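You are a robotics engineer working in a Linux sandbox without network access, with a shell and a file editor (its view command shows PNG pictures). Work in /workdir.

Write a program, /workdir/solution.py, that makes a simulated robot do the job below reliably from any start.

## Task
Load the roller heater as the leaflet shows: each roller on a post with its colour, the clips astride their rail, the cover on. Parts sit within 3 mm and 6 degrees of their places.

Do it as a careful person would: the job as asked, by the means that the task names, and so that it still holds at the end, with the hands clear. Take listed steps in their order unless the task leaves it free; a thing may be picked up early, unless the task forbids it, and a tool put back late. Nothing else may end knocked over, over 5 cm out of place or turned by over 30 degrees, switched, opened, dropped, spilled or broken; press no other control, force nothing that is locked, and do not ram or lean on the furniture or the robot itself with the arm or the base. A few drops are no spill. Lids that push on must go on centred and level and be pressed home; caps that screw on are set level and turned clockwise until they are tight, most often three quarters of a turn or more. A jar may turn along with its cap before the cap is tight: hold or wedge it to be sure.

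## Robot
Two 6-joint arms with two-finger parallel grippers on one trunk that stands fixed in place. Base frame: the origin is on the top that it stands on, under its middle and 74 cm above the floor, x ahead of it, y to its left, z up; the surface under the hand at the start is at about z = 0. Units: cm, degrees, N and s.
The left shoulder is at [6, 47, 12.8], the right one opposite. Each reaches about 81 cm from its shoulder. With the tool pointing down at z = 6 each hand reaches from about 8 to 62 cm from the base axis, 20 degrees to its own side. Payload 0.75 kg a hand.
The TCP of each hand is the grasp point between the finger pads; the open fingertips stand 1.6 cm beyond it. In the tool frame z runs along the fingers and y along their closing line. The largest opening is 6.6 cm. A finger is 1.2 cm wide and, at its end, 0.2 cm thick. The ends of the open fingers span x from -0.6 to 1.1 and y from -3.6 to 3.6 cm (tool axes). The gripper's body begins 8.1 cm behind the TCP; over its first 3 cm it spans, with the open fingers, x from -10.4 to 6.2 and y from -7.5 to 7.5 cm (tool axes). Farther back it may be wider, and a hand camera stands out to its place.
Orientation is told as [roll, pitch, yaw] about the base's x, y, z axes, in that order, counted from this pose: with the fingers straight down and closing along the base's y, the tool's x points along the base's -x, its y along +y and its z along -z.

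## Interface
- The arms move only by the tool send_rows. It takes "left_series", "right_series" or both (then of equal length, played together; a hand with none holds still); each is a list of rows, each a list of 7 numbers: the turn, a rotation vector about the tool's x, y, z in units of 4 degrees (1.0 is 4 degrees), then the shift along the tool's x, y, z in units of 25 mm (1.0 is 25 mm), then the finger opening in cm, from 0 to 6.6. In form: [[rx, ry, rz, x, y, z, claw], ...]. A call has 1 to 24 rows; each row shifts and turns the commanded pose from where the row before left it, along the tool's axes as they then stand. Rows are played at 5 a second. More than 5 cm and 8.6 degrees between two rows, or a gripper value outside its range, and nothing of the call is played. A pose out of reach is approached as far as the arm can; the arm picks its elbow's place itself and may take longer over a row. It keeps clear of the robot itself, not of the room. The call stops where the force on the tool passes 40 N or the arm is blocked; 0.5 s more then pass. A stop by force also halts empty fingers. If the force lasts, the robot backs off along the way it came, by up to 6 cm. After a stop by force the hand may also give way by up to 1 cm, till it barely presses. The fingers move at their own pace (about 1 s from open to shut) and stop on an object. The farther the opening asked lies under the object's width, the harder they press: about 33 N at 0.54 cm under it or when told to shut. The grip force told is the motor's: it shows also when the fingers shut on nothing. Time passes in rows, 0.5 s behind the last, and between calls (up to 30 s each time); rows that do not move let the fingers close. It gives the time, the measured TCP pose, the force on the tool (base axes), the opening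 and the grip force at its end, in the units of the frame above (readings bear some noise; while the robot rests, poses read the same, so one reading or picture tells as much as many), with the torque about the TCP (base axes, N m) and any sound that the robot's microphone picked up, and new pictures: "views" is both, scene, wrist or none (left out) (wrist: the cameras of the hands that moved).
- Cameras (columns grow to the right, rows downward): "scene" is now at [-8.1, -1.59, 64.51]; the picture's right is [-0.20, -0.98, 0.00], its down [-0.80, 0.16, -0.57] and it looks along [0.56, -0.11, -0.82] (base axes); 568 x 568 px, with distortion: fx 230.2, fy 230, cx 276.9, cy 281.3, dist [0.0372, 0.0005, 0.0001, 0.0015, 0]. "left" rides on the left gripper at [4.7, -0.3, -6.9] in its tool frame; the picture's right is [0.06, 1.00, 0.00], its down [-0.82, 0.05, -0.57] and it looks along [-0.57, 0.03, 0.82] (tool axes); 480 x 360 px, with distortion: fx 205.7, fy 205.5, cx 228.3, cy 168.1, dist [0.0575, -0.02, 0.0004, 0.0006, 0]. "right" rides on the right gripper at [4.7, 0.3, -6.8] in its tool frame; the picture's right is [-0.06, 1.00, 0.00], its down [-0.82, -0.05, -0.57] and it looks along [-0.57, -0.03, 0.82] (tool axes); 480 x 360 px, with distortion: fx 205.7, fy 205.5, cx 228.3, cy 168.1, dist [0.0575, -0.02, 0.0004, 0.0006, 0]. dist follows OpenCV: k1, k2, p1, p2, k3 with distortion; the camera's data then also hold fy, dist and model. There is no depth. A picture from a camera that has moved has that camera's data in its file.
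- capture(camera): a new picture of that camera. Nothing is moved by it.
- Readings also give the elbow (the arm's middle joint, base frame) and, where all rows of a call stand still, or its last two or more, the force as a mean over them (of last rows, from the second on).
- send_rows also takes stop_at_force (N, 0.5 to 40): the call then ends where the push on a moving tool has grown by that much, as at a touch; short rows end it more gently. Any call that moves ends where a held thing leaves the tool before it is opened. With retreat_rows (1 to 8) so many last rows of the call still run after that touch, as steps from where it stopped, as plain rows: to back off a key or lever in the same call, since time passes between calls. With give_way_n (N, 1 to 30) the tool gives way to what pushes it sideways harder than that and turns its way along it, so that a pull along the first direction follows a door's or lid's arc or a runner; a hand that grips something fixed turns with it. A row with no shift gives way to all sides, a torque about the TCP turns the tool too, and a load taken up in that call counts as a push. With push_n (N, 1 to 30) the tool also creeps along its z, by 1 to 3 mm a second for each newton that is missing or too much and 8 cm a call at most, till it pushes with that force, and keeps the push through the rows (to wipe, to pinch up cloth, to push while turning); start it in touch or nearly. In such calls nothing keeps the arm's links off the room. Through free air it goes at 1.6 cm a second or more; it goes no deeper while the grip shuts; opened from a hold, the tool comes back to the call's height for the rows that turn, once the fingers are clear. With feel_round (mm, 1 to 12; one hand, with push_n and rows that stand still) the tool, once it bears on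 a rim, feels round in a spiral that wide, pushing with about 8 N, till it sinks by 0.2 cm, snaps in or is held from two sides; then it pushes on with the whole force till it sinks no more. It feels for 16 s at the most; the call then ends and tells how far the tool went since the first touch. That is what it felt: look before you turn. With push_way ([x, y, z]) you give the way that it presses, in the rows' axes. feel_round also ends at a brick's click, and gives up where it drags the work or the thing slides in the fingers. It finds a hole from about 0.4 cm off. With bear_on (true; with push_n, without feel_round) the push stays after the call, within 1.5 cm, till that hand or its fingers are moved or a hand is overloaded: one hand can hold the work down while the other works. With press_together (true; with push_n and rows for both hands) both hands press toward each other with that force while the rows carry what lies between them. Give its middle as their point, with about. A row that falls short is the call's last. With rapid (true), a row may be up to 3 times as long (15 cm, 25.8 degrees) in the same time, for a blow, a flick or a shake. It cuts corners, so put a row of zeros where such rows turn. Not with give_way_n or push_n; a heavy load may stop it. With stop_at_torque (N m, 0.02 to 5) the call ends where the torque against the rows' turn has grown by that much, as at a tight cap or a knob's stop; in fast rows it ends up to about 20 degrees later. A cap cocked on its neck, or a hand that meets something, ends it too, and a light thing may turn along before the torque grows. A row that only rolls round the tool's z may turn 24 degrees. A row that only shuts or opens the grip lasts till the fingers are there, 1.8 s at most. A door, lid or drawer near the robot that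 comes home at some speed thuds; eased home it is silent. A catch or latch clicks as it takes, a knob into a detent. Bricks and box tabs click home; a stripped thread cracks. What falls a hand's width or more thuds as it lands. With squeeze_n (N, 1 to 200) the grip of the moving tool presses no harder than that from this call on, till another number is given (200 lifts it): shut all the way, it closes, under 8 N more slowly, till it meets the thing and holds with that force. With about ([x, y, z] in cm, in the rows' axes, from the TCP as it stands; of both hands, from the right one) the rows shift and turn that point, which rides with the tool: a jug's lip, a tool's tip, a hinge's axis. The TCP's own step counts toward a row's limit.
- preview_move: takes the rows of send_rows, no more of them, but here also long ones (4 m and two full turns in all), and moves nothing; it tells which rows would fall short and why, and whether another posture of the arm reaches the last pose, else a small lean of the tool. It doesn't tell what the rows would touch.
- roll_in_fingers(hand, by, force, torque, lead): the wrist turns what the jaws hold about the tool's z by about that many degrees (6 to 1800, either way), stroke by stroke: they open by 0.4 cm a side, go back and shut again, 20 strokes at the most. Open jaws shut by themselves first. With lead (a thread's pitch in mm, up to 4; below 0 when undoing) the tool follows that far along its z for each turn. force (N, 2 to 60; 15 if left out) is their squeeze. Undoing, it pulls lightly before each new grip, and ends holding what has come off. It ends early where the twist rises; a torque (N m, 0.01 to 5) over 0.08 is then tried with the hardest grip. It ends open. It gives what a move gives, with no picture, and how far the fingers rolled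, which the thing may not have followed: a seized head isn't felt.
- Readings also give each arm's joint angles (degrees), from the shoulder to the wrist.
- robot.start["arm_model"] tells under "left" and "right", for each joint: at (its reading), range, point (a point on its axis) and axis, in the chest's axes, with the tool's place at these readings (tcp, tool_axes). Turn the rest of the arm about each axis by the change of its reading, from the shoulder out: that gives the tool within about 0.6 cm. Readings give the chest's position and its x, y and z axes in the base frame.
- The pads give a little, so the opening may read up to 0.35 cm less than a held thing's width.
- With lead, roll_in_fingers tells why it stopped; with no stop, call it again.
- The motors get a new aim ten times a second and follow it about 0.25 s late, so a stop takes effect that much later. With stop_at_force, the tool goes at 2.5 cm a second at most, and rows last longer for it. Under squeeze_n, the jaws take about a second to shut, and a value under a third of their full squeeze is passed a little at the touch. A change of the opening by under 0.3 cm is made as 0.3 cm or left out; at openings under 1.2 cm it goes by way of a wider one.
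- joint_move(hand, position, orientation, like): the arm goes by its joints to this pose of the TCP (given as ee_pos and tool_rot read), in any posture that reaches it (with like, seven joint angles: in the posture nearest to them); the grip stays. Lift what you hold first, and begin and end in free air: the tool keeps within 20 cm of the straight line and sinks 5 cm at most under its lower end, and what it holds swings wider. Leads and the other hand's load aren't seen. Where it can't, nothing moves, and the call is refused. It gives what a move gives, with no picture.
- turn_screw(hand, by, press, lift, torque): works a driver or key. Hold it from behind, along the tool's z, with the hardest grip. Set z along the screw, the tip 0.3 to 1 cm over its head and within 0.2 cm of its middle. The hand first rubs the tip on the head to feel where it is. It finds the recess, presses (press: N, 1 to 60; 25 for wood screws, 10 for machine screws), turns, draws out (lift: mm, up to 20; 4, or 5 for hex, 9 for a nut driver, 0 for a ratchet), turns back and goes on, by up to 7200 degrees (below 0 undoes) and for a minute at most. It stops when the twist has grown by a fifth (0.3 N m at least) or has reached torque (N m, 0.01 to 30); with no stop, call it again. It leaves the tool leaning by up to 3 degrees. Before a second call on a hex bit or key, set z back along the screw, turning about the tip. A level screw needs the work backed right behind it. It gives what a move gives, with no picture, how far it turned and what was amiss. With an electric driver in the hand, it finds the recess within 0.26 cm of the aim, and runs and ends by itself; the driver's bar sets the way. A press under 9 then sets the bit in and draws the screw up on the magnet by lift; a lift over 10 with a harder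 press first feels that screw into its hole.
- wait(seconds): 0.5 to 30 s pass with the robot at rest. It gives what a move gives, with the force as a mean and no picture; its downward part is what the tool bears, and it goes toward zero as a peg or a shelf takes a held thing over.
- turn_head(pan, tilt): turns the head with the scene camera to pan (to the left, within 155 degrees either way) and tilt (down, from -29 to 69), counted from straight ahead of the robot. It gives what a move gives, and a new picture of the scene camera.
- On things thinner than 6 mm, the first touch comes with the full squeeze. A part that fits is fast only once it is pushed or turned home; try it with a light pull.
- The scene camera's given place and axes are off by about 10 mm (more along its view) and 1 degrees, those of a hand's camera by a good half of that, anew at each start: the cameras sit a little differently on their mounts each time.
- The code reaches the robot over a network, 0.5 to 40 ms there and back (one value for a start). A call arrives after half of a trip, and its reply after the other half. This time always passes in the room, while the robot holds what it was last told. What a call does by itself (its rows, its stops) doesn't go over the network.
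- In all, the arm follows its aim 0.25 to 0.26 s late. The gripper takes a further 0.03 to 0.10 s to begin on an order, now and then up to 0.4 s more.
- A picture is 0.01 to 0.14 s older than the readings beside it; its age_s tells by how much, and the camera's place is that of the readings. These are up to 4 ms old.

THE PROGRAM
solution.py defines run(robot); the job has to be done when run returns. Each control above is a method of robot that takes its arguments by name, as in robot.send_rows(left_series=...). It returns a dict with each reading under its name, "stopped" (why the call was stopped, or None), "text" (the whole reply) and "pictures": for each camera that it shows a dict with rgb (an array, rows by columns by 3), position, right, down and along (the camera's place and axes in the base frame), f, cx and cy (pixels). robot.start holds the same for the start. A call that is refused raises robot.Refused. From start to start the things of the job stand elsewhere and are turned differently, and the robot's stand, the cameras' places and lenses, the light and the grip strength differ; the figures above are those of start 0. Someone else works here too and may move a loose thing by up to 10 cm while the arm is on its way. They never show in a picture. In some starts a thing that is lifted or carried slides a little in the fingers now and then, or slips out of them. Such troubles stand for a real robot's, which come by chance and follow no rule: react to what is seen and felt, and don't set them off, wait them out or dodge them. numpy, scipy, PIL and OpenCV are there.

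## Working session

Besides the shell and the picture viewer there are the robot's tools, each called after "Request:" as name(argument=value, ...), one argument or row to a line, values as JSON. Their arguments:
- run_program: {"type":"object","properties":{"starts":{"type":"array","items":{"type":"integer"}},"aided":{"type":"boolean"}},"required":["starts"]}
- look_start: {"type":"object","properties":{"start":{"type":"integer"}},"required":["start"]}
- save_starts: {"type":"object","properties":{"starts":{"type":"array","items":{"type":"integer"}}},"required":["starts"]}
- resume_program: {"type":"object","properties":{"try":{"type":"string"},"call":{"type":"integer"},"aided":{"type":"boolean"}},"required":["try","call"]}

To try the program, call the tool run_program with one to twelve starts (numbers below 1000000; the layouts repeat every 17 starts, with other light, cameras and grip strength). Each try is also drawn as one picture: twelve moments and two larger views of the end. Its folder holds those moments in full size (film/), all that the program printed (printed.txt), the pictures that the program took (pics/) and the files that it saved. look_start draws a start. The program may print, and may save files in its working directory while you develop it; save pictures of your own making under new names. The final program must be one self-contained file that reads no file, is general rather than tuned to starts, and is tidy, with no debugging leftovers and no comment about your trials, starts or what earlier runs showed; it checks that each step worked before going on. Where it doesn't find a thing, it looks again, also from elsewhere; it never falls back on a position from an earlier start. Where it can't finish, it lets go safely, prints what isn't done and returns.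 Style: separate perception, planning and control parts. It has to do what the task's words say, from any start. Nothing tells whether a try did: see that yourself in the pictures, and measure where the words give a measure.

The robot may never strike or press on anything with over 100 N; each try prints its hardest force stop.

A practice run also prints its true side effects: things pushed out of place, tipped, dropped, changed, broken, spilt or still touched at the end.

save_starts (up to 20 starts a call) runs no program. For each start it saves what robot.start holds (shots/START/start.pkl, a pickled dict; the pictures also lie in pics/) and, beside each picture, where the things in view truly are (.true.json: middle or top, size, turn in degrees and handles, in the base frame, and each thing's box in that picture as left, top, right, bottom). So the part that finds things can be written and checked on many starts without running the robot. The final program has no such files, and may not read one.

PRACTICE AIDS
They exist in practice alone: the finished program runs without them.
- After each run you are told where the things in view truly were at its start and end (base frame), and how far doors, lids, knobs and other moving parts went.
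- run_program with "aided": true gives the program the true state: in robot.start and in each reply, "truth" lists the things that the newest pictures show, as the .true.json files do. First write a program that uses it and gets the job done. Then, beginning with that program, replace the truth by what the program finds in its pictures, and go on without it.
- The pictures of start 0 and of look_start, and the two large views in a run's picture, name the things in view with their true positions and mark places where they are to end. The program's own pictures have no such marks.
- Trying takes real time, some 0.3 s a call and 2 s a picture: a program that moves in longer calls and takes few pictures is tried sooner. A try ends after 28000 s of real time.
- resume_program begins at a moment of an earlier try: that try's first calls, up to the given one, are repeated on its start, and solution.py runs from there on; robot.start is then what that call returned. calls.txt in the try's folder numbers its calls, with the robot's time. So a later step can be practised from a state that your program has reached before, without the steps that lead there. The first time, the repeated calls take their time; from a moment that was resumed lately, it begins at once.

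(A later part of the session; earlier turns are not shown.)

```bash
cd /workdir && md5sum solution.py tmp/final_v19.py && cat dev/measure.py && ls runs | tail -15
```

```text
0109cb23b76459a658c25956c6f4b463  solution.py
0109cb23b76459a658c25956c6f4b463  tmp/final_v19.py
# reads lines: start | hx hy yaw | 10 x (x y z) | 4 x (x y z yaw) | cover x y z yaw ; prints worst offsets from the places
import sys, numpy as np
R=[(-10.2+5*k,3.5) for k in range(4)],[(-10.6+3.8*k,-3.8) for k in range(3)],[(0.5+3.1*k,-3.8) for k in range(3)]
C=[(10.4,-4.5+3*k) for k in range(4)]
for l in sys.stdin:
    if not l.strip(): continue
    s,h,r,c,v=[np.array(p.split(),float) for p in l.split('|')]
    r=r.reshape(-1,3); c=c.reshape(-1,4); best=None
    for yaw in h[2]+np.linspace(-.5,.5,11):      # the told yaw is rounded to 1 degree
        a=np.radians(yaw); M=np.array([[np.cos(a),-np.sin(a)],[np.sin(a),np.cos(a)]])
        loc=lambda p:(p[:2]-h[:2])@M
        dr=[np.hypot(min(np.linalg.norm(loc(p)-q) for q in R[g]),p[2]-8.1) for p,g in zip(r,[0]*4+[1]*3+[2]*3)]
        dc=[np.hypot(min(np.linalg.norm(loc(p)-q) for q in C),p[2]-6.9) for p in c]
        dv=np.hypot(np.linalg.norm(loc(v)),v[2]-9.4)
        k=np.square(dr+dc).sum()
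        if best is None or k<best[0]: best=(k,max(dr),max(dc),dv)
    w=lambda x:abs((x-h[2]+90)%180-90)
    print('%d rollers %.2f clips %.2f (%d deg) cover %.2f (%d deg)'%(s[0],best[1],best[2],w(c[:,3]).max(),best[3],w(v[3])))
072_start1096
072_start1105
072_start1108
073_start212
073_start213
073_start214
073_start215
073_start216
073_start217
073_start218
073_start219
073_start220
073_start221
073_start222
073_start223
```

```bash
cd /workdir && cat > tmp/run073_ends.txt <<'EOF'
212|29.6 -3.6 9|18.9 -1.7 8.1 23.9 -1.0 8.1 33.8 0.5 8.1 28.9 -0.2 8.1 19.6 -8.9 8.1 27.2 -7.8 8.1 23.4 -8.4 8.1 30.6 -7.3 8.1 33.6 -6.8 8.1 36.8 -6.3 8.1|39.2 2.3 6.9 9 39.6 -0.6 6.9 8 40.1 -3.5 6.9 9 40.5 -6.5 6.9 9|29.5 -3.6 9.4 -171
213|24.3 -14.8 9|18.6 -12.1 8.1 13.6 -13.0 8.1 28.5 -10.6 8.1 23.7 -11.4 8.1 18.2 -19.6 8.1 22.0 -19.0 8.1 14.4 -20.2 8.1 31.6 -17.5 8.1 25.4 -18.5 8.1 28.4 -18.0 8.1|33.9 -8.7 6.9 9 35.3 -17.6 6.9 10 34.8 -14.7 6.9 9 34.3 -11.6 6.9 9|24.3 -14.8 9.4 9
214|30.2 1.6 -8|35.5 4.3 8.1 30.5 5.1 8.1 25.5 5.8 8.1 20.6 6.5 8.1 22.9 -1.3 8.1 19.1 -0.7 8.1 26.7 -1.8 8.1 30.2 -2.3 8.1 36.4 -3.1 8.1 33.2 -2.8 8.1|40.7 1.6 6.9 -9 39.9 -4.3 6.9 172 40.3 -1.3 6.9 -8 41.1 4.5 6.9 172|30.2 1.6 9.4 172
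215|29.2 -11.4 -85|31.8 -0.9 8.1 33.0 -16.0 8.1 32.2 -5.9 8.1 32.6 -10.9 8.1 24.8 -4.9 8.1 25.1 -8.7 8.1 24.5 -1.2 8.1 26.0 -18.5 8.1 25.4 -12.3 8.1 25.7 -15.4 8.1|31.7 -21.7 7.0 -84 25.7 -22.2 7.0 -84 34.6 -21.4 7.0 -86 28.6 -21.9 7.0 -86|29.2 -11.5 9.4 -85
216|31.3 -14.8 -16|32.0 -11.3 8.1 22.5 -8.6 8.1 36.9 -12.7 8.1 27.3 -10.0 8.1 23.8 -16.5 8.1 27.4 -17.5 8.1 20.0 -15.5 8.1 36.8 -20.3 8.1 30.7 -18.5 8.1 33.7 -19.4 8.1|40.9 -19.0 7.0 163 42.6 -13.4 6.9 163 41.8 -16.1 6.9 -16 40.1 -22.0 6.9 163|31.3 -14.7 9.4 164
217|32.7 0.8 147|31.0 -2.3 8.1 39.4 -7.7 8.1 26.7 0.4 8.1 35.2 -5.0 8.1 40.5 0.3 8.1 37.3 2.3 8.1 43.6 -1.7 8.1 34.3 4.3 8.1 29.0 7.6 8.1 31.7 6.0 8.1|23.1 5.1 6.9 -32 21.6 2.7 6.9 -33 24.7 7.6 6.9 -32 26.3 10.1 6.9 -33|32.8 0.7 9.4 -33
218|32.8 -2.8 -2|32.7 0.7 8.1 37.7 0.6 8.1 27.7 0.9 8.1 22.7 1.1 8.1 22.1 -6.3 8.1 29.6 -6.4 8.1 25.9 -6.4 8.1 36.2 -6.7 8.1 39.4 -6.8 8.1 33.1 -6.6 8.1|43.3 1.4 6.9 177 43.0 -7.5 7.0 178 43.1 -4.7 6.9 -2 43.2 -1.6 6.9 178|32.7 -2.8 9.4 178
219|29.2 -0.3 -91|32.6 -5.1 8.1 32.8 4.8 8.1 32.7 -0.2 8.1 32.9 9.9 8.1 25.5 6.6 8.1 25.6 10.3 8.1 25.4 2.7 8.1 25.3 -7.0 8.1 25.3 -3.8 8.1 25.4 -0.7 8.1|24.5 -10.6 6.9 89 27.6 -10.7 7.0 -91 33.5 -10.7 6.9 -91 30.5 -10.7 6.9 -91|29.2 -0.3 9.4 -91
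220|30.2 -9.8 -93|33.7 -9.8 8.1 33.3 -14.8 8.1 33.9 -4.8 8.1 34.3 0.2 8.1 26.5 -6.6 8.1 27.0 1.0 8.1 26.8 -2.8 8.1 26.0 -16.3 8.1 26.3 -10.1 8.1 26.1 -13.2 8.1|25.2 -19.9 6.9 87 31.1 -20.3 6.9 -95 34.2 -20.4 6.9 87 28.2 -20.1 7.0 -93|30.1 -9.7 9.4 -93
221|23.9 -9.5 87|20.6 -4.5 8.1 20.0 -19.5 8.1 20.4 -9.5 8.1 20.1 -14.5 8.1 27.4 -16.4 8.1 27.2 -20.3 8.1 27.6 -12.7 8.1 27.7 -9.2 8.1 27.8 -6.0 8.1 28.0 -2.9 8.1|28.9 0.7 6.9 -93 23.0 1.0 6.9 -94 26.0 0.8 7.0 -93 20.0 1.1 6.9 -93|23.9 -9.6 9.4 -93
222|21.2 -6.4 -179|16.4 -10.0 8.1 31.4 -9.8 8.1 21.3 -9.9 8.1 26.4 -9.9 8.1 27.9 -2.5 8.1 24.0 -2.6 8.1 31.6 -2.5 8.1 20.6 -2.7 8.1 17.5 -2.7 8.1 14.3 -2.7 8.1|10.7 -5.1 6.9 -179 10.8 -10.9 7.0 2 10.7 -2.0 6.9 1 10.8 -8.0 6.9 1|21.1 -6.5 9.4 -179
223|23.6 -7.6 -155|25.2 -10.6 8.1 20.7 -12.7 8.1 34.3 -6.5 8.1 29.8 -8.6 8.1 31.7 0.3 8.1 24.7 -2.9 8.1 28.2 -1.3 8.1 18.8 -5.6 8.1 15.9 -7.0 8.1 21.6 -4.4 8.1|14.7 -13.2 7.0 -155 13.5 -10.5 6.9 -156 12.2 -7.7 6.9 25 16.0 -15.9 6.9 24|23.5 -7.5 9.4 -155
EOF
python3 dev/measure.py < tmp/run073_ends.txt
```

```text
212 rollers 0.12 clips 0.09 (1 deg) cover 0.10 (0 deg)
213 rollers 0.15 clips 0.08 (1 deg) cover 0.00 (0 deg)
214 rollers 0.13 clips 0.09 (1 deg) cover 0.00 (0 deg)
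215 rollers 0.17 clips 0.15 (1 deg) cover 0.10 (0 deg)
216 rollers 0.14 clips 0.14 (1 deg) cover 0.10 (0 deg)
217 rollers 0.10 clips 0.14 (1 deg) cover 0.14 (0 deg)
218 rollers 0.13 clips 0.17 (1 deg) cover 0.10 (0 deg)
219 rollers 0.08 clips 0.12 (0 deg) cover 0.00 (0 deg)
220 rollers 0.14 clips 0.12 (2 deg) cover 0.14 (0 deg)
221 rollers 0.11 clips 0.14 (1 deg) cover 0.10 (0 deg)
222 rollers 0.16 clips 0.17 (1 deg) cover 0.14 (0 deg)
223 rollers 0.11 clips 0.14 (1 deg) cover 0.14 (0 deg)
```

```bash
cd /workdir && ls runs/073_start222 runs/073_start222/film; for d in runs/073_start*; do echo "== $d"; cat $d/printed.txt | head -30; done; wc -l solution.py; grep -nE "open\(|pickle|np\.load|imwrite|\.save\(|truth|DEBUG|trace|TODO" solution.py | head
```

```text
runs/073_start222:
calls.txt
film
film.png
pics
printed.txt
solution.py

runs/073_start222/film:
00_0s.png
01_37s.png
02_76s.png
03_128s.png
04_193s.png
05_278s.png
06_451s.png
07_617s.png
08_813s.png
09_951s.png
10_1111s.png
11_1262s.png
== runs/073_start212
a clip has moved
== runs/073_start213
a large purple roller is not where it was
== runs/073_start214
a large purple roller is not where it was
a clip has moved
== runs/073_start215
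the large purple roller has shifted in the hand
the right arm stopped short: stopped (right hand): the force on the tool passed its limit at 41 N (the readings are from after the stop); the commanded pose is now the measured one
== runs/073_start216
a clip has moved
== runs/073_start217
a clip has moved
== runs/073_start218
== runs/073_start219
a clip has moved
== runs/073_start220
== runs/073_start221
a clip has moved
== runs/073_start222
the left arm stopped short: stopped in row 8 (left hand): the held thing left the tool; the commanded pose is now the measured one
the left arm stopped short: stopped in row 8 (left hand): the held thing left the tool; the commanded pose is now the measured one
a clip has moved
a clip has moved
no hand can bring the next part to its place
== runs/073_start223
a clip has moved
a clip has moved
2293 solution.py
889:            found.append((upright(x, y, FOOT, yaw_of(fit.pose)), np.trace(fit.covariance[3:, 3:])))
```

View /workdir/runs/073_start222/film.png

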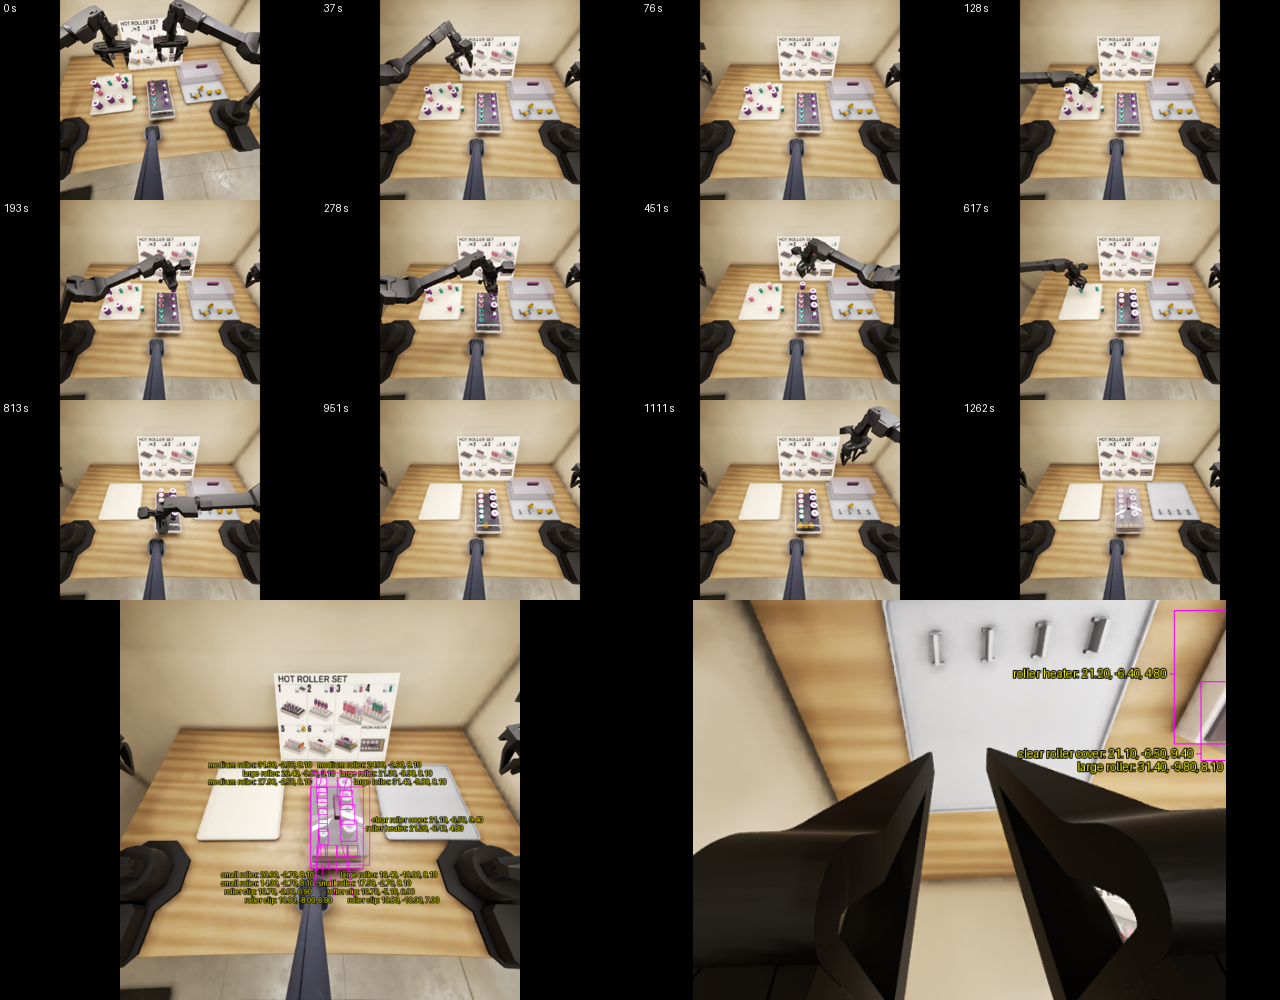

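```bash
cd /workdir && head -3 runs/073_start222/calls.txt; grep -n -B4 -A6 "left the tool" runs/073_start222/calls.txt | cut -c1-260; echo; grep -n -B3 -A3 "41 N" runs/073_start215/calls.txt | cut -c1-260; ls runs/073_start222/pics | wc -l; for d in runs/073_start*; do md5sum $d/solution.py; done | cut -c1-32 | sort | uniq -c
```

```text
1 3.7 s send_rows
2 7.4 s send_rows
3 8.6 s turn_head

300
     12 0109cb23b76459a658c25956c6f4b463
```

```bash
cd /workdir && ls runs/073_start222/pics | head -20; ls runs/073_start222/pics | grep scene.png | tr '\n' ' '; wc -l runs/073_start222/calls.txt; awk '{print $4,$5,$6,$7,$8,$9}' runs/073_start222/calls.txt | sort | uniq -c
```

```text
000_left.json
000_left.png
000_right.json
000_right.png
000_scene.json
000_scene.png
004_scene.json
004_scene.png
010_left.json
010_left.png
013_left.json
013_left.png
015_left.json
015_left.png
018_left.json
018_left.png
020_left.json
020_left.png
023_left.json
023_left.png
000_scene.png 004_scene.png 926 runs/073_start222/calls.txt
    157 joint_move     
    768 send_rows     
      1 turn_head     
```

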